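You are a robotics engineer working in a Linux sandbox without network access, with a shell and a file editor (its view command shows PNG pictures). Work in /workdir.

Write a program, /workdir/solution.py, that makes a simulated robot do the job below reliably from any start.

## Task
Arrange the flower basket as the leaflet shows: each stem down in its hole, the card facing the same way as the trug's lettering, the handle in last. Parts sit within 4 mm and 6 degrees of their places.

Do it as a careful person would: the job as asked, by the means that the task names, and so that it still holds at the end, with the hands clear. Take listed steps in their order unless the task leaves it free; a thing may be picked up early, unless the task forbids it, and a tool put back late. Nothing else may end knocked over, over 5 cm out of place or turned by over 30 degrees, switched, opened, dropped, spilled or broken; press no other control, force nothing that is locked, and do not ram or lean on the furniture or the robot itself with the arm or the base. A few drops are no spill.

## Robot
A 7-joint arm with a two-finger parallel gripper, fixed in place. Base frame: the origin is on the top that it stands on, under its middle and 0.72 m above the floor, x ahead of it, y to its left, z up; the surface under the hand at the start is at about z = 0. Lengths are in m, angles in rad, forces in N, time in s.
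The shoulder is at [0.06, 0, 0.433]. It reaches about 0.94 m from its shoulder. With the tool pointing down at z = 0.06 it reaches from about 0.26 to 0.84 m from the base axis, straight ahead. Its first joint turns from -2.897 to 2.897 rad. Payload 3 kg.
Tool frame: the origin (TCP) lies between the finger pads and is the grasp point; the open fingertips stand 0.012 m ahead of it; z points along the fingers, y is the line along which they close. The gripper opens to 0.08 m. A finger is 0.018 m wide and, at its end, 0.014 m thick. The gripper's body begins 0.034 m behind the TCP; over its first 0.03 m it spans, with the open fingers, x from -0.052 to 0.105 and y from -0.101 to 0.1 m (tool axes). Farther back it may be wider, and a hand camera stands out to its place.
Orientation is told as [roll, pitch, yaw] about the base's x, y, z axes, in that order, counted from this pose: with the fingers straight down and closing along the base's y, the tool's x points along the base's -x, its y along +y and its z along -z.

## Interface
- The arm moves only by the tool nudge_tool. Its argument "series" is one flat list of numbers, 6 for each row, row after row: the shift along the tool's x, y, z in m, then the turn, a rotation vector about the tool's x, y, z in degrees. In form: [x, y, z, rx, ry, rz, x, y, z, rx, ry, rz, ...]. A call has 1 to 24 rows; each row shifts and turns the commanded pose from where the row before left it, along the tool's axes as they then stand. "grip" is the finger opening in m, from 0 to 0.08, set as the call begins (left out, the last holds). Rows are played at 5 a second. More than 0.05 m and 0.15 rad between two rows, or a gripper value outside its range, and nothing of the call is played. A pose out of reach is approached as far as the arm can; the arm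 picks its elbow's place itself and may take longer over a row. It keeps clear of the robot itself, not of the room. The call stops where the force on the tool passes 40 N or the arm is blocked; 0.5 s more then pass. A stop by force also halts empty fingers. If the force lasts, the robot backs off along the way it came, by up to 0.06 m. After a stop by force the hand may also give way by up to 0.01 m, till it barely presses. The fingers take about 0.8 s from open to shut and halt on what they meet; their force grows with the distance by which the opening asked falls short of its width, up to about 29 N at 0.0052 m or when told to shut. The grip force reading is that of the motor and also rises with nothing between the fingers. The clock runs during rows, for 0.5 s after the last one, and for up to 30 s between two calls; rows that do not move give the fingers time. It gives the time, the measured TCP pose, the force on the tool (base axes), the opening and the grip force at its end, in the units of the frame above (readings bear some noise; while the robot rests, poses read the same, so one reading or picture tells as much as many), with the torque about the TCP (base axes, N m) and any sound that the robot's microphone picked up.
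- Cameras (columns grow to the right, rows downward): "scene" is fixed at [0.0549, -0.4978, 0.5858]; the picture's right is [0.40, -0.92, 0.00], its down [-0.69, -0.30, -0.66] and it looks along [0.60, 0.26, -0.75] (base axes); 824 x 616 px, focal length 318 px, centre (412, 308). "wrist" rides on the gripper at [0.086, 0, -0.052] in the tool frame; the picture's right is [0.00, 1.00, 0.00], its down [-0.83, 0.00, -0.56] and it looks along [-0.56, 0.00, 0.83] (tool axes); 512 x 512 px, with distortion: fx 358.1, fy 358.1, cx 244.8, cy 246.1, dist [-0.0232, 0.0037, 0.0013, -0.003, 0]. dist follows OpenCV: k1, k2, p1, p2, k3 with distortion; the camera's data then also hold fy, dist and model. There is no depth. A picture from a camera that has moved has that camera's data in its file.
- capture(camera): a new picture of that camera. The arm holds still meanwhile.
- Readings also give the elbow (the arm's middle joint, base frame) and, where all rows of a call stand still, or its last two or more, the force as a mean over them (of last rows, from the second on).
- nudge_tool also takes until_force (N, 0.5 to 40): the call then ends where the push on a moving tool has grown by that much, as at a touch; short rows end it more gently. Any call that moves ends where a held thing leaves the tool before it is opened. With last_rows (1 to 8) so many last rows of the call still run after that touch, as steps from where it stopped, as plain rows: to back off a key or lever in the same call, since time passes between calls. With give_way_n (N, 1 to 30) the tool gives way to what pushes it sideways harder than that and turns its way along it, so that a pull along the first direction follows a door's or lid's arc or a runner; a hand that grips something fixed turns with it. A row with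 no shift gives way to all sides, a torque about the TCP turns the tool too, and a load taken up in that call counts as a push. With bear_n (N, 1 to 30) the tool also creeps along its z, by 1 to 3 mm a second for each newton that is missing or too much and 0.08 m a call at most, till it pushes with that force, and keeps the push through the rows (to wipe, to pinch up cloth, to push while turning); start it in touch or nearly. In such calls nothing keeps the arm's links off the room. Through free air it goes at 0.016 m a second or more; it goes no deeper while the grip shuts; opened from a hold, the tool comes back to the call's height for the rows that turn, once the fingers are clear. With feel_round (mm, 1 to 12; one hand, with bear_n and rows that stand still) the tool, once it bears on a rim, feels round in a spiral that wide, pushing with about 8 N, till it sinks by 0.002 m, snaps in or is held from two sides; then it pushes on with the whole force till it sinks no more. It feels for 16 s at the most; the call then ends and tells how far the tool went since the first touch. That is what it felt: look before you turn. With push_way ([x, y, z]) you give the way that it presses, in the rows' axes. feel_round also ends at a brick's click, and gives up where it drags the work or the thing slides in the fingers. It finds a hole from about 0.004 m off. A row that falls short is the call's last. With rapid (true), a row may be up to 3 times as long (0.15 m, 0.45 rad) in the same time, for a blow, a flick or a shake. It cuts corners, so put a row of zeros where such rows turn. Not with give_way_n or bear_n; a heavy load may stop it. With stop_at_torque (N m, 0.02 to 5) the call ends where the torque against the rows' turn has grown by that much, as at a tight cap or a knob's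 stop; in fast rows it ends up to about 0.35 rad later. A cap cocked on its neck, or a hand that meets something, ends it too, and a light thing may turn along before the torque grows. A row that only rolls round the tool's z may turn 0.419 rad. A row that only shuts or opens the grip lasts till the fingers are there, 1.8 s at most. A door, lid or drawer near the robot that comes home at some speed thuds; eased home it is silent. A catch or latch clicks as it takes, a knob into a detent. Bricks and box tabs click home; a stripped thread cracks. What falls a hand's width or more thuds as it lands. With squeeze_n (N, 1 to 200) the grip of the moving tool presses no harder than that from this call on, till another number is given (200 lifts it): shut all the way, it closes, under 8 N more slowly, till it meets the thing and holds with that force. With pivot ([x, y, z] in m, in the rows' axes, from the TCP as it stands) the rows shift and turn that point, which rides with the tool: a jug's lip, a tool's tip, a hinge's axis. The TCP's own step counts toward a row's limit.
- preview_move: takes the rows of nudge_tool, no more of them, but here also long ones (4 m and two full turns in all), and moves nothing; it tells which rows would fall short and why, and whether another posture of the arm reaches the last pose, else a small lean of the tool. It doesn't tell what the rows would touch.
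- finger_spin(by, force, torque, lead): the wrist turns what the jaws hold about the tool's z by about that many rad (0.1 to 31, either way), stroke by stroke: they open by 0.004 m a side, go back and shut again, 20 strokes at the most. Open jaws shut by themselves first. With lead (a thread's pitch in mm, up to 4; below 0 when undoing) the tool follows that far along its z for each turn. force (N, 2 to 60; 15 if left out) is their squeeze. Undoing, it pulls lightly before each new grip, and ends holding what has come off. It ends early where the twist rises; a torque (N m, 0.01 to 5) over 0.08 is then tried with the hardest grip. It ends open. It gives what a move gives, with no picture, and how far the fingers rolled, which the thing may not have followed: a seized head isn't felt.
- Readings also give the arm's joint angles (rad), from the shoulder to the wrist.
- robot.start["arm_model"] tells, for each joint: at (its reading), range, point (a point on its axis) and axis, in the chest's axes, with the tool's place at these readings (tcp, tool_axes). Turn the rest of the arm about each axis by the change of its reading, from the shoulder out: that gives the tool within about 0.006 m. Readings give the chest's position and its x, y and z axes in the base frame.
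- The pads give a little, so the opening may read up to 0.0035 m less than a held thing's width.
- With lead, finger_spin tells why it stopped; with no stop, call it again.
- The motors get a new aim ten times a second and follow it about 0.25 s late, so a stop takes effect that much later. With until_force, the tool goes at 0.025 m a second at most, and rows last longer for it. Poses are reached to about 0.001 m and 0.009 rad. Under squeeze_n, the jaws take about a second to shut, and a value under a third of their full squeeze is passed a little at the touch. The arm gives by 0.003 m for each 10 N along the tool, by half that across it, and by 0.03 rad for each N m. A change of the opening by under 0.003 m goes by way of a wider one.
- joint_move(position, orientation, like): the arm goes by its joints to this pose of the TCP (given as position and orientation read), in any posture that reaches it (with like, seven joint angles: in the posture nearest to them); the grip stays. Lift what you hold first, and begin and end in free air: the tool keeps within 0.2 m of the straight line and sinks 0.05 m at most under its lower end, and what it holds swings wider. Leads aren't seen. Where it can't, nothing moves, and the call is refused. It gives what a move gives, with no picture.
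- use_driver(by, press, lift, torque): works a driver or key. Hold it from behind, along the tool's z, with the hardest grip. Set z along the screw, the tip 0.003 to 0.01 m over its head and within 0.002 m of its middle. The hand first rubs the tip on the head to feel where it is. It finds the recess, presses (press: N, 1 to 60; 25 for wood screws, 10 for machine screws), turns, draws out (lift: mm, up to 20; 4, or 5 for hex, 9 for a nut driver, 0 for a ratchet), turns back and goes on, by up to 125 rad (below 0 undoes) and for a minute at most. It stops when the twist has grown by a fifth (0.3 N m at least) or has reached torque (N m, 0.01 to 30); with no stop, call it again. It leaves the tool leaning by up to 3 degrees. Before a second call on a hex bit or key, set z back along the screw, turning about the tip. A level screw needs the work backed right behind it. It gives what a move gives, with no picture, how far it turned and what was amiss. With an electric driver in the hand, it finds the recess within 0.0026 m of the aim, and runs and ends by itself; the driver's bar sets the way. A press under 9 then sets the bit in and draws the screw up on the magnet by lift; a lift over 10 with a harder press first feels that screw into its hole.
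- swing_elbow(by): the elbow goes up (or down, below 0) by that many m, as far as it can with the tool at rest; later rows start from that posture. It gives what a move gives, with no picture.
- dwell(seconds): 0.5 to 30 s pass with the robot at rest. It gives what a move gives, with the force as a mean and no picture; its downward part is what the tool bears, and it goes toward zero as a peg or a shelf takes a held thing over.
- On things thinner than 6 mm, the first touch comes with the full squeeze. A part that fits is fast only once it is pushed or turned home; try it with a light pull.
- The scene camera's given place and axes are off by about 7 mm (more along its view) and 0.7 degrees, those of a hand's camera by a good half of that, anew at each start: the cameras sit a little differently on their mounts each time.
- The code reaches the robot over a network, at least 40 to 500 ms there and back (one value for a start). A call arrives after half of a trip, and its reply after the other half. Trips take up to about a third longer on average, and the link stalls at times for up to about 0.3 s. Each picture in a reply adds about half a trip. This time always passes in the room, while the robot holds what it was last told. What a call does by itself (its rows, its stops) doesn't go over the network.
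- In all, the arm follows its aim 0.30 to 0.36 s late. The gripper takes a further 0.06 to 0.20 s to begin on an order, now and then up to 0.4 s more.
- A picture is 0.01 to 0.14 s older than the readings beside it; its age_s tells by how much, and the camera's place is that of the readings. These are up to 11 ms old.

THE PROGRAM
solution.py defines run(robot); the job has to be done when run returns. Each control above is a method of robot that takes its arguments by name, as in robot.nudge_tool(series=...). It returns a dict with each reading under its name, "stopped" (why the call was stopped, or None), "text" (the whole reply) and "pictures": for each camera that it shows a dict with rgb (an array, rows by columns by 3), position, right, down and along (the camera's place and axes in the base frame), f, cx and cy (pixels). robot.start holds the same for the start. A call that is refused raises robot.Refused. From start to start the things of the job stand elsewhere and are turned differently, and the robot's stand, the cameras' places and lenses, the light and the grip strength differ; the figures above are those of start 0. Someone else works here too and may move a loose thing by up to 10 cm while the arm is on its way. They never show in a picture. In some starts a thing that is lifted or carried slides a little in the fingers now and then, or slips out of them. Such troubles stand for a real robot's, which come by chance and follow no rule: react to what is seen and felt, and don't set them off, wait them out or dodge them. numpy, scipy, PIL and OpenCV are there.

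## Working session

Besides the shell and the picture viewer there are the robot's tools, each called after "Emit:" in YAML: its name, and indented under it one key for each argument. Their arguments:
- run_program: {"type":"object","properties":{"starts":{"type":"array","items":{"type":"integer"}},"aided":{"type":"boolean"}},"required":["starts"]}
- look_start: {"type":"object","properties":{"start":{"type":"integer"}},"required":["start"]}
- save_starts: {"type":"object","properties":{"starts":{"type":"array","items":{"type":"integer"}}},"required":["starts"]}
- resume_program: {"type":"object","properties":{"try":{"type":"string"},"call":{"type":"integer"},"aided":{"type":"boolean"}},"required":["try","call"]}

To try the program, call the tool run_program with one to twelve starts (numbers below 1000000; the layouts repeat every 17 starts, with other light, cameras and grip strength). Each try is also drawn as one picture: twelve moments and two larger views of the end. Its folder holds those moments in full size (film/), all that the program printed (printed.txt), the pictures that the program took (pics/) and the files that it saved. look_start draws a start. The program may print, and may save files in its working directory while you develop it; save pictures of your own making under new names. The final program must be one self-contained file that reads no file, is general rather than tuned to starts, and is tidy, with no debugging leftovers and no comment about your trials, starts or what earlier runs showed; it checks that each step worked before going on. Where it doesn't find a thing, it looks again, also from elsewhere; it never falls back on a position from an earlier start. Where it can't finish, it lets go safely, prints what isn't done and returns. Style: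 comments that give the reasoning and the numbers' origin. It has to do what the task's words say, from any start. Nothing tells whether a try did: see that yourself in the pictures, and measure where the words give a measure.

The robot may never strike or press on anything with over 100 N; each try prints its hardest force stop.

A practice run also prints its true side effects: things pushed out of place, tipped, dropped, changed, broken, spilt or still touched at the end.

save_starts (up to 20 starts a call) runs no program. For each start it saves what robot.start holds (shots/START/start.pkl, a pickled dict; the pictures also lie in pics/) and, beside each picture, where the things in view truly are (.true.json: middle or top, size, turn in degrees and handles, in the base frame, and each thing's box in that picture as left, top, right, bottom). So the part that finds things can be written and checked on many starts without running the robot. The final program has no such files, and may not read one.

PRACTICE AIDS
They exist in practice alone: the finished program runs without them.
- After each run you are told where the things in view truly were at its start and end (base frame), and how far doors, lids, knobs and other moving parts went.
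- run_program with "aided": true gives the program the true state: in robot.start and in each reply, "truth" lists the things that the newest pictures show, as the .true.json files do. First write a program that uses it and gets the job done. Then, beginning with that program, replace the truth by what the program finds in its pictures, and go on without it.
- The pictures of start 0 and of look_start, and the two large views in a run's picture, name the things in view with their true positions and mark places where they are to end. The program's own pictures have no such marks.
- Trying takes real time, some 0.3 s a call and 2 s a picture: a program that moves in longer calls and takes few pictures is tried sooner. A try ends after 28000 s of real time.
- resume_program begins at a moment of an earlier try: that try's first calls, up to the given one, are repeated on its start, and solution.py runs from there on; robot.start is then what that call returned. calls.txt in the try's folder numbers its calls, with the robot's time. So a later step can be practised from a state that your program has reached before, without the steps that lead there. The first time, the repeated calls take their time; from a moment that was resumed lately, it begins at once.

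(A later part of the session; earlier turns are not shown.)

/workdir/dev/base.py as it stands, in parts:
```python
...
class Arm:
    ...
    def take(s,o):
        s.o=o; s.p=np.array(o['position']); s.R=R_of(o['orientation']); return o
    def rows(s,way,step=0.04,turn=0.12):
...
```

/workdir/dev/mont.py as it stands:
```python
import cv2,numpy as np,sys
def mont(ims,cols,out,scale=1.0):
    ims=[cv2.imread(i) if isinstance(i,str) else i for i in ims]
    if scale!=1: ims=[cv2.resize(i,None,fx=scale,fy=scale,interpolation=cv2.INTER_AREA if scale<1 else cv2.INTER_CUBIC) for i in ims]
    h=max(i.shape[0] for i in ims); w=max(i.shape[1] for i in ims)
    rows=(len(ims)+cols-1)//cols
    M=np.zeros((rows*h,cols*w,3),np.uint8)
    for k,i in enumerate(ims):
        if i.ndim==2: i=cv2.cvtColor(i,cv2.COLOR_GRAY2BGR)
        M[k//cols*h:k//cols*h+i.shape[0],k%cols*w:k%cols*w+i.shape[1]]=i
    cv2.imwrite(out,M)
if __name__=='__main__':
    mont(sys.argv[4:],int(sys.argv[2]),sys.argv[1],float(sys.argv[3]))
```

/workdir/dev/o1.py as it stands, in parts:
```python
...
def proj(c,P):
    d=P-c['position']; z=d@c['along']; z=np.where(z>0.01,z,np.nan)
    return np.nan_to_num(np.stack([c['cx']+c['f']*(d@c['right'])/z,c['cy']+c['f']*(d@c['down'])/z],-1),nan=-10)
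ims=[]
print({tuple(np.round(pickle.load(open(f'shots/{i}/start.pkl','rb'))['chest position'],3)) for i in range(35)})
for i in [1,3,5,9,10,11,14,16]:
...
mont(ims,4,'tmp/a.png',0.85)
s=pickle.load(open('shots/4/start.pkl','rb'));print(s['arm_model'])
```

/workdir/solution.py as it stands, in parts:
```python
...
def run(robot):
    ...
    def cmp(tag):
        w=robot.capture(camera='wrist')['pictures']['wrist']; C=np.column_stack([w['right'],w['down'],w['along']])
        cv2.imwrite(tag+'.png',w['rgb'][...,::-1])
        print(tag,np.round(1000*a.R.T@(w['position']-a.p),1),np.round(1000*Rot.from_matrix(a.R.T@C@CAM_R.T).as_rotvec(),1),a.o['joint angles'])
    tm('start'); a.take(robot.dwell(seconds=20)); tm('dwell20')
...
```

View /workdir/tmp/a.png

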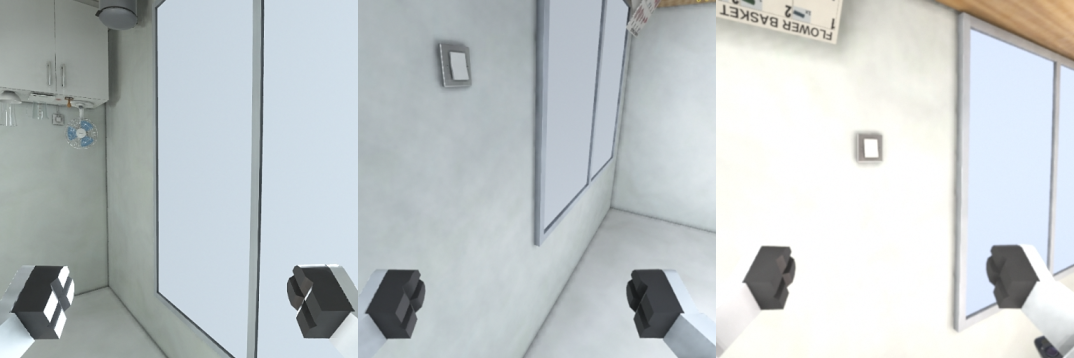

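```bash
cd /workdir; mkdir -p parts; cat > parts/00_head.py <<'EOF'
"""Arranges the flower basket as its leaflet shows."""
import itertools
from collections import namedtuple

import cv2
import numpy as np
from scipy import ndimage, optimize
from scipy.spatial.transform import Rotation

EOF
cat > parts/10_geometry.py <<'EOF'

# ---------------------------------------------------------------------------------------------
# Geometry. Poses are 4 x 4 matrices; most helpers also take stacks of them.
# ---------------------------------------------------------------------------------------------

UP = np.array([0.0, 0.0, 1.0])
TOOL_DOWN = np.diag([-1.0, 1.0, -1.0])  # the tool's axes at roll = pitch = yaw = 0


class Trouble(Exception):
    """A step could not be done; the message says which."""


def norm(vectors):
    return np.linalg.norm(vectors, axis=-1)


def unit(vectors):
    vectors = np.asarray(vectors, float)
    return vectors / np.maximum(norm(vectors), 1e-12)[..., None]


def heading(angle):
    """The level unit vector at this angle from the base's x."""
    return np.stack([np.cos(angle), np.sin(angle), np.zeros_like(angle, float)], -1)


def spin(vectors):
    """The rotation matrices of rotation vectors."""
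    vectors = np.asarray(vectors, float)
    return Rotation.from_rotvec(vectors.reshape(-1, 3)).as_matrix().reshape(*vectors.shape, 3)


def turn_of(rotations):
    """The rotation vectors of rotation matrices."""
    flat = Rotation.from_matrix(rotations.reshape(-1, 3, 3))
    return flat.as_rotvec().reshape(rotations.shape[:-1])


def pose(position=(0, 0, 0), rotation=np.eye(3)):
    position, rotation = np.asarray(position, float), np.asarray(rotation, float)
    result = np.zeros(np.broadcast_shapes(position.shape[:-1], rotation.shape[:-2]) + (4, 4))
    result[..., :3, :3], result[..., :3, 3], result[..., 3, 3] = rotation, position, 1
    return result


def flat_pose(x, y, yaw, z=0.0):
    return pose((x, y, z), spin(yaw * UP))


def yaw_of(frame):
    return np.arctan2(frame[1, 0], frame[0, 0])


def inverse(frames):
    back = np.swapaxes(frames[..., :3, :3], -1, -2)
    return pose(-(back @ frames[..., :3, 3:])[..., 0], back)


def carry(frames, points):
    """Points given in a frame (or in each of a stack of frames), told in its parent's axes."""
    points = np.asarray(points, float)
    if frames.ndim == 2 or points.ndim == 1:
        return np.einsum("...ij,...j->...i", frames[..., :3, :3], points) + frames[..., :3, 3]
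    return points @ np.swapaxes(frames[..., :3, :3], -1, -2) + frames[..., None, :3, 3]


def shifted(frames, offset):
    return pose(frames[..., :3, 3] + offset, frames[..., :3, :3])


def gap_between(a, b):
    """How far apart two poses are: in m and in rad."""
    turn = turn_of(np.swapaxes(a[..., :3, :3], -1, -2) @ b[..., :3, :3])
    return norm(a[..., :3, 3] - b[..., :3, 3]), norm(turn)


def straight(start, end, step, turn):
    """Poses on the straight way to end, at most step and turn apart; start is left out."""
    length, angle = gap_between(start, end)
    count = int(max(1, np.ceil(length / step), np.ceil(angle / turn)))
    share = np.arange(1, count + 1)[:, None] / count
    whole = turn_of(start[:3, :3].T @ end[:3, :3])
    return pose(start[:3, 3] + share * (end[:3, 3] - start[:3, 3]),
                start[:3, :3] @ spin(share * whole))


def across(axis):
    """Two unit vectors square to axis and to each other; the first is level."""
    level = np.cross(UP, axis)
    first = unit(level) if norm(level) > 1e-6 else np.array([0.0, 1.0, 0.0])
    return first, np.cross(axis, first)

EOF
cat > parts/20_clearance.py <<'EOF'

# ---------------------------------------------------------------------------------------------
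# Clearance. Things are boxes and balls; the hand is boxes along its own axes, the arm balls.
# ---------------------------------------------------------------------------------------------

NO_BALLS = np.zeros((0, 4))
Shape = namedtuple("Shape", "boxes balls", defaults=((), NO_BALLS))


def box(frame, low, high):
    """The box between two corners given in frame, as its middle's pose and its half sizes."""
    low, high = np.asarray(low, float), np.asarray(high, float)
    return frame @ pose((low + high) / 2), np.abs(high - low) / 2


def rod(start, end, radius):
    """A round bar as a row of balls (x, y, z, radius), a radius apart."""
    count = int(np.ceil(norm(np.subtract(end, start)) / radius)) + 1
    return np.column_stack([np.linspace(start, end, count), np.full(count, radius)])


def carry_balls(frame, balls):
    return np.column_stack([carry(frame, balls[:, :3]), balls[:, 3]])


# The hand as (low corner, high corner, room to leave), in the tool's axes. The spans are the
# data sheet's, split into parts as the scene camera shows them. The arm tracks to 1 mm and
# 0.01 rad, so the room grows from 1.5 mm at the fingers to 10 mm at the wrist.
HAND_PARTS = (
    ((-0.023, -0.102, -0.060), (0.023, 0.102, -0.034), 0.004),   # body, finger side
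    ((-0.032, -0.104, -0.125), (0.032, 0.104, -0.060), 0.006),   # body, flange side, cable
    ((-0.053, -0.020, -0.082), (-0.020, 0.020, -0.042), 0.004),  # box on its back
    ((0.074, -0.014, -0.082), (0.110, 0.014, -0.044), 0.004),    # camera
    ((0.020, -0.007, -0.100), (0.080, 0.007, -0.064), 0.004),    # camera's boom
    ((-0.046, -0.097, -0.150), (0.046, 0.046, -0.098), 0.008),   # last link with its buttons
    ((-0.046, -0.046, -0.260), (0.046, 0.046, -0.150), 0.010),   # wrist
)
# A finger as (half width, thickness, from z, to z): it thickens toward its root.
FINGER_PARTS = ((0.009, 0.0145, -0.009, 0.012), (0.010, 0.021, -0.020, -0.009),
                (0.0105, 0.027, -0.036, -0.020))
FINGER_ROOM = 0.0015
ARM_ROOM = 0.015
# The robot's own stand, as the scene camera shows it: plate with its foot, base, mast.
STAND = Shape([box(np.eye(4), (-0.200, -0.140, 0.0), (0.153, 0.218, 0.102)),
               box(np.eye(4), (-0.100, -0.100, 0.1), (0.140, 0.100, 0.250)),
               box(np.eye(4), (-0.010, -0.075, 0.2), (0.130, 0.075, 0.500)),
               box(np.eye(4), (-0.190, 0.130, 0.1), (-0.110, 0.210, 1.200))])
TABLE_TOP = Shape([box(np.eye(4), (-3, -3, -1), (3, 3, 0))])


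def hand_boxes(opening, fingers=True, body=True):
    """Middles, half sizes and the room to leave, for the hand at a finger opening."""
    parts = list(HAND_PARTS) if body else []
    if fingers:
        parts += [((-half, side * opening / 2, low), (half, side * (opening / 2 + thick), high),
                   FINGER_ROOM) for side in (-1, 1) for half, thick, low, high in FINGER_PARTS]
    low, high, room = (np.array(column, float) for column in zip(*parts))
    return (low + high) / 2, np.abs(high - low) / 2, room


def outside(offsets, halves):
    """Signed distance from boxes, of points told from their middles along their axes."""
    excess = np.abs(offsets) - halves
    return norm(np.maximum(excess, 0)) + np.minimum(excess.max(-1), 0)


def boxes_apart(frames, halves, middles, own_halves):
    """Widest gap over the 15 separating axes between boxes at frames (n) and each of some
    boxes (m) that lie along the axes: n x m, below 0 where they overlap."""
    rotation = frames[:, :3, :3]
    slant = np.abs(rotation)
    offset = frames[:, None, :3, 3] - middles
    gap = (np.abs(offset) - own_halves - (slant @ halves[..., None])[:, None, :, 0]).max(-1)
    gap = np.maximum(gap, (np.abs(offset @ rotation) - halves[:, None] - own_halves @ slant).max(-1))
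    theirs = slant[:, :, [1, 2, 0]] * halves[:, None, [2, 0, 1]] \
        + slant[:, :, [2, 0, 1]] * halves[:, None, [1, 2, 0]]
    for i, j, k in ((0, 1, 2), (1, 2, 0), (2, 0, 1)):
        span = np.abs(offset[..., k, None] * rotation[:, None, j]
                      - offset[..., j, None] * rotation[:, None, k])
        ours = own_halves[:, j, None] * slant[:, None, k] + own_halves[:, k, None] * slant[:, None, j]
        length = np.sqrt(np.maximum(1 - rotation[:, None, i] ** 2, 0))
        edge = (span - ours - theirs[:, None, i]) / np.maximum(length, 1e-3)
        gap = np.maximum(gap, np.where(length > 1e-3, edge, -np.inf).max(-1))
    return gap


class Obstacles:
    """A set of shapes that the hand, the arm and what they hold must keep off."""

    FAR = 0.06  # gaps wider than this are all alike

    def __init__(self, shapes):
        self.shapes = list(shapes)
        boxes = [each for shape in self.shapes for each in shape.boxes]
        self.frames = np.array([frame for frame, _ in boxes]).reshape(-1, 4, 4)
        self.halves = np.array([half for _, half in boxes]).reshape(-1, 3)
        self.back = inverse(self.frames)
        self.clusters = [shape.balls for shape in self.shapes if len(shape.balls)]

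    def _from_boxes(self, points):
        """Distance of each point (n) from each box (m): n x m."""
        return outside(carry(self.back, points), self.halves[:, None]).T

    def point_gap(self, points):
        """Distance from each point to the nearest shape, up to FAR at least."""
        flat = points.reshape(-1, 3)
        gap = self._from_boxes(flat).min(1, initial=1.0)
        for balls in self.clusters:
            middle = balls[:, :3].mean(0)
            reach = (norm(balls[:, :3] - middle) + balls[:, 3]).max()
            near = norm(flat - middle) < reach + 2.5 * self.FAR
            apart = norm(flat[near, None] - balls[:, :3]) - balls[:, 3]
            gap[near] = np.minimum(gap[near], apart.min(1))
        return gap.reshape(points.shape[:-1])

    def hand_gap(self, tools, hand):
        """What is left, beyond the room it needs, between the hand and the shapes at each pose."""
        middles, halves, room = hand
        gap, back = np.full(len(tools), self.FAR), inverse(tools)
        # A ball of 0.19 m round the middle of the hand's body holds all of it.
        core, reach = carry(tools, (0.0, 0.0, -0.11)), 0.19 + self.FAR
        which, other = np.nonzero(self._from_boxes(core) < reach)
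        apart = boxes_apart(back[which] @ self.frames[other], self.halves[other], middles, halves)
        np.minimum.at(gap, which, (apart - room).min(1))
        for balls in self.clusters:
            middle = balls[:, :3].mean(0)
            size = (norm(balls[:, :3] - middle) + balls[:, 3]).max()
            rough = outside(carry(back, middle)[:, None] - middles, halves) - size - room
            which, part = np.nonzero(rough < gap[:, None])
            local = carry(back[which], balls[:, :3]) - middles[part, None]
            apart = (outside(local, halves[part, None]) - balls[:, 3]).min(1) - room[part]
            np.minimum.at(gap, which, apart)
        return gap

    def load_gap(self, tools, load):
        """The same for balls that ride with the tool."""
        if not len(load):
            return np.full(len(tools), self.FAR)
        return np.minimum((self.point_gap(carry(tools, load[:, :3])) - load[:, 3]).min(1), self.FAR)

    def hides(self, eyes, target, spare=0.03):
        """Whether a shape stands between each eye and target, short of the last stretch."""
        way = eyes - target
        share = np.linspace(spare / norm(way), 1, 30).T
        return self.point_gap(target + share[..., None] * way[:, None]).min(1) < 0.004

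EOF
cat > parts/30_arm.py <<'EOF'

# ---------------------------------------------------------------------------------------------
# The arm: its kinematics, ways between poses, and the calls that move it.
# ---------------------------------------------------------------------------------------------

OPEN = 0.08


class Chain:
    """Forward and inverse kinematics from the arm model that the robot gives."""

    SPARE = 0.06  # rad to keep from a joint's ends; the model is good to about 0.01 rad

    def __init__(self, start):
        model = start["arm_model"]
        chest = pose(start["chest position"], np.transpose(start["chest axes"]))
        self.rest = np.array(model["at"])
        self.low, self.high = np.transpose(model["range"])
        self.axes = unit(np.array(model["axis"]) @ chest[:3, :3].T)
        self.points = carry(chest, model["point"])
        self.tool = chest @ pose(model["tcp"], np.transpose(model["tool_axes"]))
        self.crosses = np.cross(np.eye(3), self.axes[:, None])
        # Balls round the links, each with the joint it rides on: upper arm, elbow, forearm,
        # wrist. The forearm's flat half and the wrist's cap lie on the right of the arm.
        shoulder, upper, elbow, wrist = self.points[1:5]
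        left, along = self.axes[5], self.axes[4]
        self.links = [(2, rod((shoulder + upper) / 2, upper, 0.07)),
                      (3, rod(elbow - 0.05 * self.axes[3], elbow + 0.05 * self.axes[3], 0.07)),
                      (4, rod(wrist - 0.33 * along, wrist - 0.2 * along, 0.065)),
                      (4, rod(wrist - 0.2 * along - 0.05 * left, wrist - 0.08 * left, 0.045)),
                      (5, rod(wrist - 0.07 * left, wrist, 0.058))]

    def motions(self, joints):
        """How each link has moved from the model's posture: n x 7 poses."""
        angle = (joints - self.rest)[..., None, None]
        rotation = np.eye(3) + np.sin(angle) * self.crosses \
            + (1 - np.cos(angle)) * (self.crosses @ self.crosses)
        result = pose(self.points - (rotation @ self.points[..., None])[..., 0], rotation)
        for joint in range(1, 7):
            result[:, joint] = result[:, joint - 1] @ result[:, joint]
        return result

    def forward(self, joints):
        return self.motions(joints)[:, 6] @ self.tool

    def link_balls(self, joints):
        moved = self.motions(joints)
        middles = np.concatenate([carry(moved[:, j], balls[:, :3]) for j, balls in self.links], 1)
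        return middles, np.concatenate([balls[:, 3] for _, balls in self.links])

    def spare(self, joints):
        return np.minimum(joints - self.low, self.high - joints).min(-1)

    def strain(self, joints):
        """A cost that is low for postures with the elbow up and all joints off their ends."""
        near = np.maximum(0.45 - np.minimum(joints - self.low, self.high - joints), 0)
        return 6 * (near ** 2).sum(-1) + 0.12 * joints[..., 2] ** 2 + 0.04 * joints[..., 4] ** 2 \
            + 2 * np.maximum(0.7 - joints[..., 3], 0)

    def solve(self, joints, tools, rounds, ease=0.0):
        """Damped least-squares steps toward the tool poses, and whether each got there. With
        ease the elbow also swings to less strain; without, it moves least, as the robot's does."""
        for _ in range(rounds):
            moved = self.motions(joints)
            now = moved[:, 6] @ self.tool
            axes = (moved[..., :3, :3] @ self.axes[..., None])[..., 0]
            points = (moved[..., :3, :3] @ self.points[..., None])[..., 0] + moved[..., :3, 3]
            # Turns count as the shift they cause 0.3 m away.
            columns = np.concatenate([np.cross(axes, now[:, None, :3, 3] - points), 0.3 * axes], -1)
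            turn = turn_of(tools[:, :3, :3] @ np.swapaxes(now[:, :3, :3], 1, 2))
            error = np.concatenate([tools[:, :3, 3] - now[:, :3, 3], 0.3 * turn], -1)
            push = np.maximum(0.45 - (joints - self.low), 0) - np.maximum(0.45 - (self.high - joints), 0)
            wish = ease * (3 * push - joints * (0, 0, 0.12, 0, 0.04, 0, 0))
            rows = np.swapaxes(columns, 1, 2)
            damping = (2e-5 + 0.05 * (error ** 2).sum(-1))[:, None, None] * np.eye(6)
            wanted = error[..., None] - rows @ wish[..., None]
            step = wish + (columns @ np.linalg.solve(rows @ columns + damping, wanted))[..., 0]
            step /= np.maximum(np.abs(step).max(-1, keepdims=True) / 0.5, 1)
            joints = np.clip(joints + step, self.low + self.SPARE, self.high - self.SPARE)
        length, angle = gap_between(self.forward(joints), tools)
        return joints, (length < 0.0015) & (angle < 0.01)

    def postures(self, tools, now):
        """Postures for each tool pose, from several first guesses: n x guesses x 7, and which hold."""
        shapes = np.array([(0, 0.2, 0, 2.2, 0, 0.8, 0), (0.6, 0.3, -0.7, 2.2, 1.2, 1.0, 0),
                           (-0.6, 0.3, 0.7, 2.2, -1.2, 1.0, 0), (0.9, 0.6, -1.2, 2.3, -1.3, 0.8, 0),
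                           (-0.9, 0.6, 1.2, 2.3, 1.3, 0.8, 0)])
        wrist = carry(tools, (0.0, 0.0, -0.2)) - self.points[0]
        guess = np.tile(shapes, (len(tools), 1, 1))
        guess[..., 0] += np.arctan2(wrist[:, 1], wrist[:, 0])[:, None]
        guess = np.concatenate([guess, np.tile(now, (len(tools), 1, 1))], 1).reshape(-1, 7)
        goals = np.repeat(tools, len(shapes) + 1, 0)
        # The last joint starts at the roll that fits best, taken within its range.
        left = np.swapaxes(self.forward(guess)[:, :3, :3], 1, 2) @ goals[:, :3, :3]
        roll = guess[:, 6] + np.arctan2(left[:, 1, 0] - left[:, 0, 1], left[:, 0, 0] + left[:, 1, 1])
        middle = (self.low[6] + self.high[6]) / 2
        guess[:, 6] = (roll - middle + np.pi) % (2 * np.pi) - np.pi + middle
        joints, _ = self.solve(np.clip(guess, self.low, self.high), goals, 22, ease=0.35)
        joints, good = self.solve(joints, goals, 5)
        return joints.reshape(len(tools), -1, 7), good.reshape(len(tools), -1)

    def track(self, joints, way):
        """The postures along a row of close poses, or None if the arm cannot follow it."""
        result, joints = [], joints[None]
        for tool in way:
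            after, good = self.solve(joints, tool[None], 3)
            if not good[0] or np.abs(after - joints).max() > 0.45:
                return None
            joints = after
            result.append(joints[0])
        return np.array(result)


class Arm:
    """The robot, with its last readings and the pose that it was last told."""

    def __init__(self, robot):
        self.robot, self.chain = robot, Chain(robot.start)
        self.load = NO_BALLS  # what the hand holds, in the tool's axes
        self._read(robot.start)
        self.aim, self.opening = self.tool, self.width

    def _read(self, reply):
        rotation = Rotation.from_euler("xyz", reply["orientation"]).as_matrix() @ TOOL_DOWN
        self.tool = pose(reply["position"], rotation)
        self.joints = np.array(reply["joint angles"])
        self.width, self.force = reply["grip_width"], np.array(reply["wrist_force"])
        self.stopped = reply["stopped"]

    # -- Calls ---------------------------------------------------------------------------------

    def _play(self, way, rest=1, **options):
        """Plays close poses as rows, then rests; tells whether the tool got there unhindered."""
        way = np.concatenate([way, np.repeat(way[-1:], rest, 0)])
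        for first in range(0, len(way), 24):
            part = way[first:first + 24]
            steps = inverse(np.concatenate([self.aim[None], part[:-1]])) @ part
            rows = np.column_stack([steps[:, :3, 3], np.degrees(turn_of(steps[:, :3, :3]))])
            self._read(self.robot.nudge_tool(series=rows.round(6).ravel().tolist(), **options))
            self.aim = part[-1]
            if self.stopped:
                break
        length, angle = gap_between(self.aim, self.tool)
        if self.stopped or length > 0.006 or angle > 0.04:
            self.aim = self.tool
            return False
        return True

    def line(self, *stops, step=0.035, **options):
        """Goes straight from stop to stop at step m a row (a row lasts 0.2 s)."""
        corners = [self.aim, *stops]
        turn = min(0.13, 4 * step)
        return self._play(np.concatenate([straight(a, b, step, turn)
                                          for a, b in zip(corners, corners[1:])]), **options)

    def shift(self, offset, **options):
        return self.line(shifted(self.aim, offset), **options)

    def trim(self, point, goal, within=0.0004):
        """Brings a point that rides with the tool to goal. Joint friction leaves about 0.7 mm
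        after any move, and a full correction overshoots, so it corrects by 70 % at a time."""
        for _ in range(4):
            error = goal - carry(self.tool, point)
            if norm(error[:2]) < within and abs(error[2]) < 2 * within:
                break
            self.shift(0.7 * error)

    def grip(self, opening, **options):
        """Sets the opening and waits for the fingers; returns the width that they then read."""
        self.opening = float(np.clip(opening, 0, OPEN))
        self._play(self.aim[None], rest=0, grip=self.opening, **options)
        return self.width

    def swing(self, joints, tool):
        """Goes by the joints to a pose; tells whether it got there in the posture asked."""
        angles = Rotation.from_matrix(tool[:3, :3] @ TOOL_DOWN).as_euler("xyz")
        try:
            self._read(self.robot.joint_move(position=tool[:3, 3].tolist(),
                                             orientation=angles.tolist(), like=joints.tolist()))
        except self.robot.Refused:
            return False
        arrived = not self.stopped and gap_between(tool, self.tool)[0] < 0.006
        self.aim = tool if arrived else self.tool
        return arrived

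    # -- Ways ----------------------------------------------------------------------------------

    def body_gap(self, joints, obstacles):
        """What is left between the arm's links and the obstacles, beyond the room they need."""
        middles, radii = self.chain.link_balls(joints)
        others = Obstacles(shape for shape in obstacles.shapes if shape is not STAND)
        gap = (others.point_gap(middles) - radii).min(1) - ARM_ROOM
        # Only the forearm and the wrist can swing down to the stand.
        far = len(self.chain.links[0][1]) + len(self.chain.links[1][1])
        to_stand = (Obstacles([STAND]).point_gap(middles[:, far:]) - radii[far:]).min(1)
        return np.minimum(gap, to_stand)

    def _gaps(self, tools, joints, obstacles):
        hand = hand_boxes(max(self.opening, self.width))
        return np.minimum.reduce([obstacles.hand_gap(tools, hand), self.body_gap(joints, obstacles),
                                  obstacles.load_gap(tools, self.load)])

    def _straight_way(self, joints, start, end, obstacles, room):
        """The posture after a straight move that keeps room from the obstacles, else None.
        Near an end that is itself closer than that, the move only has to come no closer."""
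        way = np.concatenate([start[None], straight(start, end, 0.015, 0.08)])
        postures = self.chain.track(joints, way)
        if postures is None:
            return None
        gaps = self._gaps(way, postures, obstacles)
        from_start, to_end = (norm(way[:, :3, 3] - each[:3, 3]) for each in (start, end))
        need = np.minimum(gaps[0] + 0.1 * from_start, gaps[-1] + 0.1 * to_end) - 0.002
        return postures[-1] if (gaps >= np.minimum(need, room)).all() else None

    def _swing_way(self, start, end, obstacles):
        """The postures to swing through, or None if the swing is not clear by 25 mm."""
        share = np.linspace(0, 1, int(np.abs(end - start).max() / 0.05) + 2)[:, None]
        postures = start + share * (end - start)
        tools = self.chain.forward(postures)
        if self._gaps(tools, postures, obstacles).min() < 0.025:
            return None
        # The robot refuses a swing that strays 0.2 m from the line or dips 0.05 m: split those.
        places = tools[:, :3, 3]
        stray = norm(places - (places[0] + share * (places[-1] - places[0]))).max()
        if stray < 0.13 and places[:, 2].min() > min(places[0, 2], places[-1, 2]) - 0.03:
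            return [end]
        halves = [self._swing_way(a, b, obstacles)
                  for a, b in ((start, (start + end) / 2), ((start + end) / 2, end))]
        return None if None in halves else halves[0] + halves[1]

    def _exits(self, joints, tool, obstacles):
        """Poses in free air that can be reached straight from a pose, nearest first."""
        inward = unit((self.chain.points[0] - tool[:3, 3]) * (1, 1, 0))
        reach = norm((tool[:3, 3] - self.chain.points[0])[:2])
        found = []
        for rise in (0.0, 0.07, 0.14, 0.22, 0.3):
            sideways = [0 * UP, -0.4 * rise * tool[:3, 2], np.clip(reach - 0.45, -0.4 * rise, 0.6 * rise) * inward]
            for offset in sideways if rise else sideways[:1]:
                end = shifted(tool, rise * UP + offset)
                after = self._straight_way(joints, tool, end, obstacles, 0.008)
                if after is not None and self._gaps(end[None], after[None], obstacles)[0] > 0.027:
                    found.append((rise, after, end))
                    break
        return found

    def _hubs(self, first, last):
        """Postures with the hand high and near the base, to pass through on a long way."""
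        def azimuth(joints):
            x, y, _ = self.chain.forward(joints[None])[0, :3, 3] - self.chain.points[0]
            return np.arctan2(y, x)
        return [np.array([azimuth(joints), lean, 0, bend, 0, np.pi - bend - lean, (first[6] + last[6]) / 2])
                for lean, bend in ((-0.45, 2.35), (-0.1, 1.9)) for joints in (first, last, (first + last) / 2)]

    def route(self, joints, tool, obstacles, onward=()):
        """Legs to a pose, each (posture or None for a straight move, pose); None if there is no
        way. A straight move is taken if the arm can also follow the onward poses after it."""
        length, angle = gap_between(self.aim, tool)
        if length < 0.35 and angle < 1.7:
            after = self._straight_way(self.joints, self.aim, tool, obstacles, 0.012)
            if after is not None and self.chain.strain(after) < self.chain.strain(joints) + 0.3 \
                    and self.follows(after, [tool, *onward], obstacles):
                return [(None, tool)]
        pairs = sorted(itertools.product(self._exits(self.joints, self.aim, obstacles),
                                         self._exits(joints, tool, obstacles)),
                       key=lambda pair: pair[0][0] + pair[1][0])
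        for by_hub in (False, True):
            for (rise, first, out), (sink, last, into) in pairs[::-1][:4] if by_hub else pairs:
                for via in [[hub] for hub in self._hubs(first, last)] if by_hub else [[]]:
                    corners, swings = [first, *via, last], []
                    for a, b in zip(corners, corners[1:]):
                        part = self._swing_way(a, b, obstacles)
                        if part is None:
                            break
                        swings += part
                    else:
                        legs = [(each, self.chain.forward(each[None])[0]) for each in swings[:-1]]
                        return [(None, out)] * (rise > 0) + legs + [(last, into)] \
                            + [(None, tool)] * (sink > 0)
        return None

    def follows(self, joints, stops, obstacles):
        """Whether the arm can go straight through the stops with its links clear."""
        way = [stops[0][None]] + [straight(a, b, 0.02, 0.1) for a, b in zip(stops, stops[1:])]
        postures = self.chain.track(joints, np.concatenate(way))
        return postures is not None and self.body_gap(postures, obstacles).min() > 0

    def travel(self, legs):
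        """Goes along a route; tells whether it got to the end."""
        return all(self.line(tool) if joints is None else self.swing(joints, tool)
                   for joints, tool in legs)

    def reachable(self, tools, obstacles, effort=0.1):
        """For each pose the best posture and its cost (infinite where there is none)."""
        joints, good = self.chain.postures(tools, self.joints)
        cost = self.chain.strain(joints) + effort * np.abs(joints - self.joints).max(-1)
        gap = np.full(good.shape, -1.0)
        gap[good] = self.body_gap(joints[good], obstacles)
        cost = np.where(gap > 0, cost + 20 * np.maximum(0.02 - gap, 0), np.inf)
        best = cost.argmin(1)
        return joints[np.arange(len(tools)), best], cost.min(1)

EOF
cat > parts/40_picture.py <<'EOF'

# ---------------------------------------------------------------------------------------------
# Pictures: where their pixels look, and what colour they are.
# ---------------------------------------------------------------------------------------------


class Camera:
    """What is learnt about one camera in this run: its colour cast and its mounting error."""

    def __init__(self, name):
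        self.name, self.error, self.balance = name, np.eye(4), None


class Picture:
    def __init__(self, data, camera):
        self.camera, self.rgb = camera, np.ascontiguousarray(data["rgb"], np.uint8)
        axes = np.column_stack([data["right"], data["down"], data["along"]])
        self.given = pose(data["position"], Rotation.from_matrix(axes).as_matrix())
        self.focal = np.array([data["f"], data.get("fy", data["f"])], float)
        self.centre = np.array([data["cx"], data["cy"]], float)
        self.lens = np.array(data.get("dist", np.zeros(5)), float)
        self.size = np.array(self.rgb.shape[1::-1])
        self.masks = {}
        if camera.balance is None:
            # Table and walls are grey, and fill most of any picture.
            pixels = self.rgb[::4, ::4].reshape(-1, 3) + 1.0
            top = pixels.max(1)
            grey = pixels[(pixels.min(1) > 0.72 * top) & (top > 35) & (top < 240)]
            camera.balance = np.median(grey[:, 1:2] / grey, 0) if len(grey) else np.ones(3)

    @property
    def frame(self):
        return self.given @ self.camera.error

    @property
    def eye(self):
        return self.frame[:3, 3]

    def _bend(self, plane):
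        k1, k2, p1, p2, k3 = self.lens
        x, y = plane[..., 0], plane[..., 1]
        r2 = np.minimum(x * x + y * y, 4)
        radial = 1 + r2 * (k1 + r2 * (k2 + r2 * k3))
        return np.stack([x * radial + 2 * p1 * x * y + p2 * (r2 + 2 * x * x),
                         y * radial + p1 * (r2 + 2 * y * y) + 2 * p2 * x * y], -1)

    def pixels(self, points):
        """Where points fall in the picture; far outside it if they are behind the camera."""
        local = carry(inverse(self.frame), points)
        plane = local[..., :2] / np.maximum(local[..., 2:], 1e-3)
        seen = (local[..., 2:] > 0.01) & (np.abs(plane).max(-1, keepdims=True) < 3)
        return np.where(seen, self._bend(np.clip(plane, -3, 3)) * self.focal + self.centre, -1e3)

    def sights(self, pixels):
        """The directions of pixels in the camera's own axes."""
        plane = bent = (np.asarray(pixels, float) - self.centre) / self.focal
        for _ in range(4):
            plane = plane + bent - self._bend(plane)
        return unit(np.concatenate([plane, np.ones_like(plane[..., :1])], -1))

    def rays(self, pixels):
        return self.sights(pixels) @ self.frame[:3, :3].T

    def at_height(self, pixels, height):
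        """Where the pixels' rays meet a level plane."""
        rays = self.rays(pixels)
        return self.eye + rays * ((height - self.eye[2]) / np.minimum(rays[..., 2], -1e-3))[..., None]

    def inside(self, pixels, border=2):
        return ((pixels >= border) & (pixels <= self.size - 1 - border)).all(-1)

    def scale(self, point):
        """Pixels to a metre at a point."""
        return self.focal[0] / np.maximum(carry(inverse(self.frame), point)[..., 2], 0.01)

    @staticmethod
    def sample(image, pixels):
        """An image's values between its pixels; 0 outside it."""
        flat = pixels.reshape(-1, 2).astype(np.float32)
        padded = np.resize(flat, (len(flat) // 1024 + 1, 1024, 2)) if len(flat) else np.zeros((1, 1, 2), np.float32)
        values = cv2.remap(np.asarray(image, np.float32), padded, None, cv2.INTER_LINEAR)
        return values.reshape(-1, *image.shape[2:])[:len(flat)].reshape(pixels.shape[:-1] + image.shape[2:])

    @property
    def colours(self):
        """The picture without its colour cast, smoothed just enough to quiet the grain."""
        if "rgb" not in self.masks:
            self.masks["rgb"] = cv2.GaussianBlur(self.rgb * self.camera.balance.astype(np.float32), (0, 0), 0.6)
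        return self.masks["rgb"]

    @property
    def hsv(self):
        """Hue in degrees, saturation from 0 to 1 and brightness."""
        if "hsv" not in self.masks:
            self.masks["hsv"] = np.moveaxis(cv2.cvtColor(self.colours + 2, cv2.COLOR_RGB2HSV), -1, 0)
        return self.masks["hsv"]

EOF
cat > parts/50_table.py <<'EOF'

# ---------------------------------------------------------------------------------------------
# The table, whose edges tell where the walls can be.
# ---------------------------------------------------------------------------------------------

Table = namedtuple("Table", "frame half")


def best_rectangle(score):
    """Sum and bounds (first row, end row, first column, end column) of the best rectangle."""
    sums = np.pad(score.cumsum(0).cumsum(1), ((1, 0), (1, 0)))
    strips = sums[None] - sums[:, None]
    gain = strips - np.minimum.accumulate(strips, 2)
    gain[np.tril_indices(len(sums))] = 0
    top, bottom, right = np.unravel_index(gain.argmax(), gain.shape)
    return gain.max(), (top, bottom, strips[top, bottom, :right + 1].argmin(), right)


def find_table(pictures, ahead):
    """The dark top that the things stand on, as the rectangle that holds most of it."""
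    cell = 0.02
    line = np.arange(-1.3, 1.3, cell / 2) + cell / 4
    ground = np.stack([*np.meshgrid(line, line, indexing="ij"), np.zeros((len(line),) * 2)], -1)
    near = norm(ground - ahead) < 0.25
    score = np.full(ground.shape[:2], -0.1)
    for picture in pictures:
        pixels = picture.pixels(ground)
        _, saturation, value = (picture.sample(layer, pixels) for layer in picture.hsv)
        # The stand is dark too, so what lies behind it counts neither way.
        way = picture.eye - ground
        stand = np.any([outside(ground + way * (z / way[..., 2:]) - STAND.boxes[0][0][:3, 3],
                                STAND.boxes[0][1]) < 0.02 for z in (0.0, 0.05, 0.1)], 0)
        seen = picture.inside(pixels) & ~stand & (norm(way[..., :2]) < 2.2 * way[..., 2])
        grey = seen & (saturation < 0.27)
        if (grey & near).sum() > 100:
            # The walls are at least 1.6 times as bright as the table.
            level = np.percentile(value[grey & near], 25)
            dark = grey & (value > 0.55 * level) & (value < 1.45 * level)
            score = np.where(dark, 1, np.where(grey & (score < 1), -0.35, np.where(stand, np.maximum(score, 0), score)))
    best = (0, None, None)
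    for angle in np.radians(np.arange(0, 90, 1.5)):
        middle = ((len(line) - 1) / 2,) * 2
        turned = cv2.warpAffine(score, cv2.getRotationMatrix2D(middle, -np.degrees(angle), 1),
                                score.shape, borderValue=-0.35)
        gain, bounds = best_rectangle(cv2.resize(turned, None, fx=0.5, fy=0.5, interpolation=cv2.INTER_AREA))
        best = max(best, (gain, angle, bounds), key=lambda entry: entry[0])
    if best[0] * cell ** 2 < 0.12:
        return None
    (x0, x1, y0, y1), angle = np.array(best[2]) * cell - 1.3, best[1]
    frame = flat_pose(0, 0, angle) @ pose(((x0 + x1) / 2, (y0 + y1) / 2, 0))
    return Table(frame, np.array([x1 - x0, y1 - y0]) / 2)

EOF
cat > dev/lib.py <<'EOF'
import glob,pickle,json,sys,os,time
sys.path.insert(0,'/workdir/dev')
from mont import mont
for f in sorted(glob.glob('/workdir/parts/*.py')): exec(compile(open(f).read(),f,'exec'))
np.set_printoptions(suppress=True,linewidth=200,precision=4)
def start_of(i): return pickle.load(open(f'/workdir/shots/{i}/start.pkl','rb'))
EOF
cat > dev/t_table.py <<'EOF'
from lib import *
res={}
for i in list(range(35))+[38,55]:
    s=start_of(i); t0=time.time()
    ps=[Picture(s['pictures'][n],Camera(n)) for n in ('scene','wrist')]
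    p=np.array(s['position'])*[1,1,0]
    t=find_table(ps,p*0.8)
    c=carry(t.frame,np.array([[1,1,0],[-1,-1,0]])*[*t.half,0])
    loc=c@t.frame[:3,:3]
    res.setdefault(i%17,[]).append('%2d yaw %4.1f x %5.2f..%5.2f y %5.2f..%5.2f'%(i,np.degrees(yaw_of(t.frame)),loc[1,0],loc[0,0],loc[1,1],loc[0,1]))
for k in res: print(' | '.join(res[k]))
print(time.time()-t0)
EOF
python3 dev/t_table.py
```

```text
 0 yaw  1.5 x -0.06.. 1.06 y -1.08..-0.02 | 17 yaw  1.5 x -0.14.. 0.70 y -1.08.. 0.14 | 34 yaw  6.0 x -0.06.. 0.72 y -1.28.. 0.14
 1 yaw 40.5 x -0.10.. 0.82 y -0.88.. 0.42 | 18 yaw  7.5 x -1.26.. 1.08 y -0.58.. 0.48
 2 yaw  0.0 x -0.12.. 0.72 y -0.48.. 0.78 | 19 yaw 79.5 x -0.38.. 0.86 y -0.88.. 0.04
 3 yaw  0.0 x -0.12.. 0.78 y -0.34.. 0.96 | 20 yaw 12.0 x -0.00.. 0.84 y -1.06.. 0.94
 4 yaw 48.0 x -0.14.. 0.68 y -1.12.. 0.16 | 21 yaw 40.5 x -0.08.. 0.78 y -1.06.. 0.18 | 38 yaw 42.0 x  0.08.. 0.76 y -1.08.. 0.20 | 55 yaw 48.0 x -0.14.. 0.72 y -1.20.. 0.04
 5 yaw  0.0 x -0.10.. 0.74 y -0.28.. 0.96 | 22 yaw 72.0 x -0.20.. 1.08 y -0.80.. 0.06
 6 yaw 45.0 x -0.36.. 0.90 y -0.74.. 0.12 | 23 yaw  9.0 x -0.64.. 1.14 y -0.50.. 0.52
 7 yaw  0.0 x -0.12.. 0.72 y -0.48.. 0.76 | 24 yaw  4.5 x -0.08.. 0.76 y -1.00.. 0.82
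 8 yaw 63.0 x -0.22.. 1.08 y -0.80.. 0.26 | 25 yaw 76.5 x -0.32.. 1.00 y -0.86.. 1.14
 9 yaw 43.5 x -0.36.. 0.98 y -0.72.. 0.16 | 26 yaw 45.0 x -0.32.. 1.12 y -0.66..-0.02
10 yaw  3.0 x -0.38.. 1.12 y -0.16.. 0.68 | 27 yaw  0.0 x -0.14.. 1.08 y -0.10.. 0.70
11 yaw 48.0 x -0.34.. 0.92 y -0.78.. 0.94 | 28 yaw 39.0 x -0.26.. 0.96 y -0.72..-0.12
12 yaw 21.0 x -0.02.. 0.90 y -0.70.. 0.56 | 29 yaw 21.0 x -0.00.. 0.90 y -0.78.. 0.58
13 yaw  0.0 x -0.12.. 0.72 y -0.50.. 0.76 | 30 yaw  0.0 x  0.04.. 0.70 y -0.48.. 0.78
14 yaw 34.5 x -0.32.. 0.96 y -0.78.. 0.22 | 31 yaw 39.0 x -0.34.. 0.92 y -0.72.. 0.18
15 yaw 85.5 x -0.24.. 0.84 y -0.72..-0.12 | 32 yaw 85.5 x -0.30.. 1.00 y -0.86.. 0.16
16 yaw  0.0 x -0.10.. 0.72 y -0.36.. 0.96 | 33 yaw  0.0 x -0.12.. 0.70 y -0.28.. 0.96
2.547839641571045
```

```bash
cd /workdir; cat > parts/50_table.py <<'EOF'

# ---------------------------------------------------------------------------------------------
# A first, rough map: where on the table there are things at all.
# ---------------------------------------------------------------------------------------------

CELL = 0.01
_LINE = np.arange(-1.1, 1.1, CELL)
GROUND = np.stack([*np.meshgrid(_LINE, _LINE, indexing="ij"), np.zeros((len(_LINE),) * 2)], -1)


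def disc(radius):
    return cv2.getStructuringElement(cv2.MORPH_ELLIPSE, (2 * radius + 1,) * 2)


def coloured_ground(picture):
    """The cells of GROUND under big coloured things that have dark, grey table round them.
    That leaves out the leaflet's prints and whatever lies on the wooden table next door."""
    places = GROUND + 0.02 * UP
    pixels, way = picture.pixels(places), picture.eye - places
    seen = picture.inside(pixels) & (norm(way[..., :2]) < 2.2 * way[..., 2]) & (norm(GROUND) < 1.0)
    _, saturation, value = (picture.sample(layer, pixels) for layer in picture.hsv)
    coloured = seen & (saturation > 0.27) & (value > 20)
    labels, count = ndimage.label(cv2.morphologyEx(coloured.astype(np.uint8), cv2.MORPH_OPEN, disc(2)))
    found = np.zeros_like(seen)
    for index in range(1, count + 1):
        blob = (labels == index).astype(np.uint8)
        rim = seen & (cv2.dilate(blob, disc(4)) > cv2.dilate(blob, disc(1)))
        dark = (saturation[rim] < 0.27) & (value[rim] < 1.1 * np.percentile(value[blob > 0], 80))
        if 0.007 < blob.sum() * CELL ** 2 < 0.25 and dark.sum() > 0.58 * rim.sum():
            found |= blob > 0
    return found


def fence(corners):
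    """Walls round the convex hull of places known to be inside the room."""
    hull = cv2.convexHull(np.asarray(corners, np.float32)[:, :2].copy())
    hull = cv2.approxPolyDP(hull, 0.015, True)[:, 0].astype(float)
    walls = []
    for a, b in zip(hull, np.roll(hull, -1, 0)):
        out = unit((b[1] - a[1], a[0] - b[0]))
        out *= np.sign(out @ (a - hull.mean(0)))
        walls.append(box(flat_pose(*a, np.arctan2(out[1], out[0])), (0, -3, -1), (1, 3, 2)))
    return Shape(walls)

EOF
cat > dev/t_table.py <<'EOF'
from lib import *
ims=[]
for i in list(range(35))+[38]:
    s=start_of(i); t0=time.time()
    ps=[Picture(s['pictures'][n],Camera(n)) for n in ('scene','wrist')]
    im=ps[0].sample(ps[0].rgb,ps[0].pixels(GROUND+0.02*UP)).astype(np.uint8)[...,::-1].copy()
    for p,c in zip(ps,[(0,0,255),(0,255,255)]):
        m=coloured_ground(p); im[m]=0.4*im[m]+0.6*np.array(c)
    im=im[::-1,::-1][:150].copy(); cv2.putText(im,str(i),(5,20),0,0.6,(0,255,0),1); ims.append(im)
mont(ims,6,'tmp/a.png',1.15)
print(time.time()-t0)
EOF
python3 dev/t_table.py
```

```text
0.2787363529205322
```

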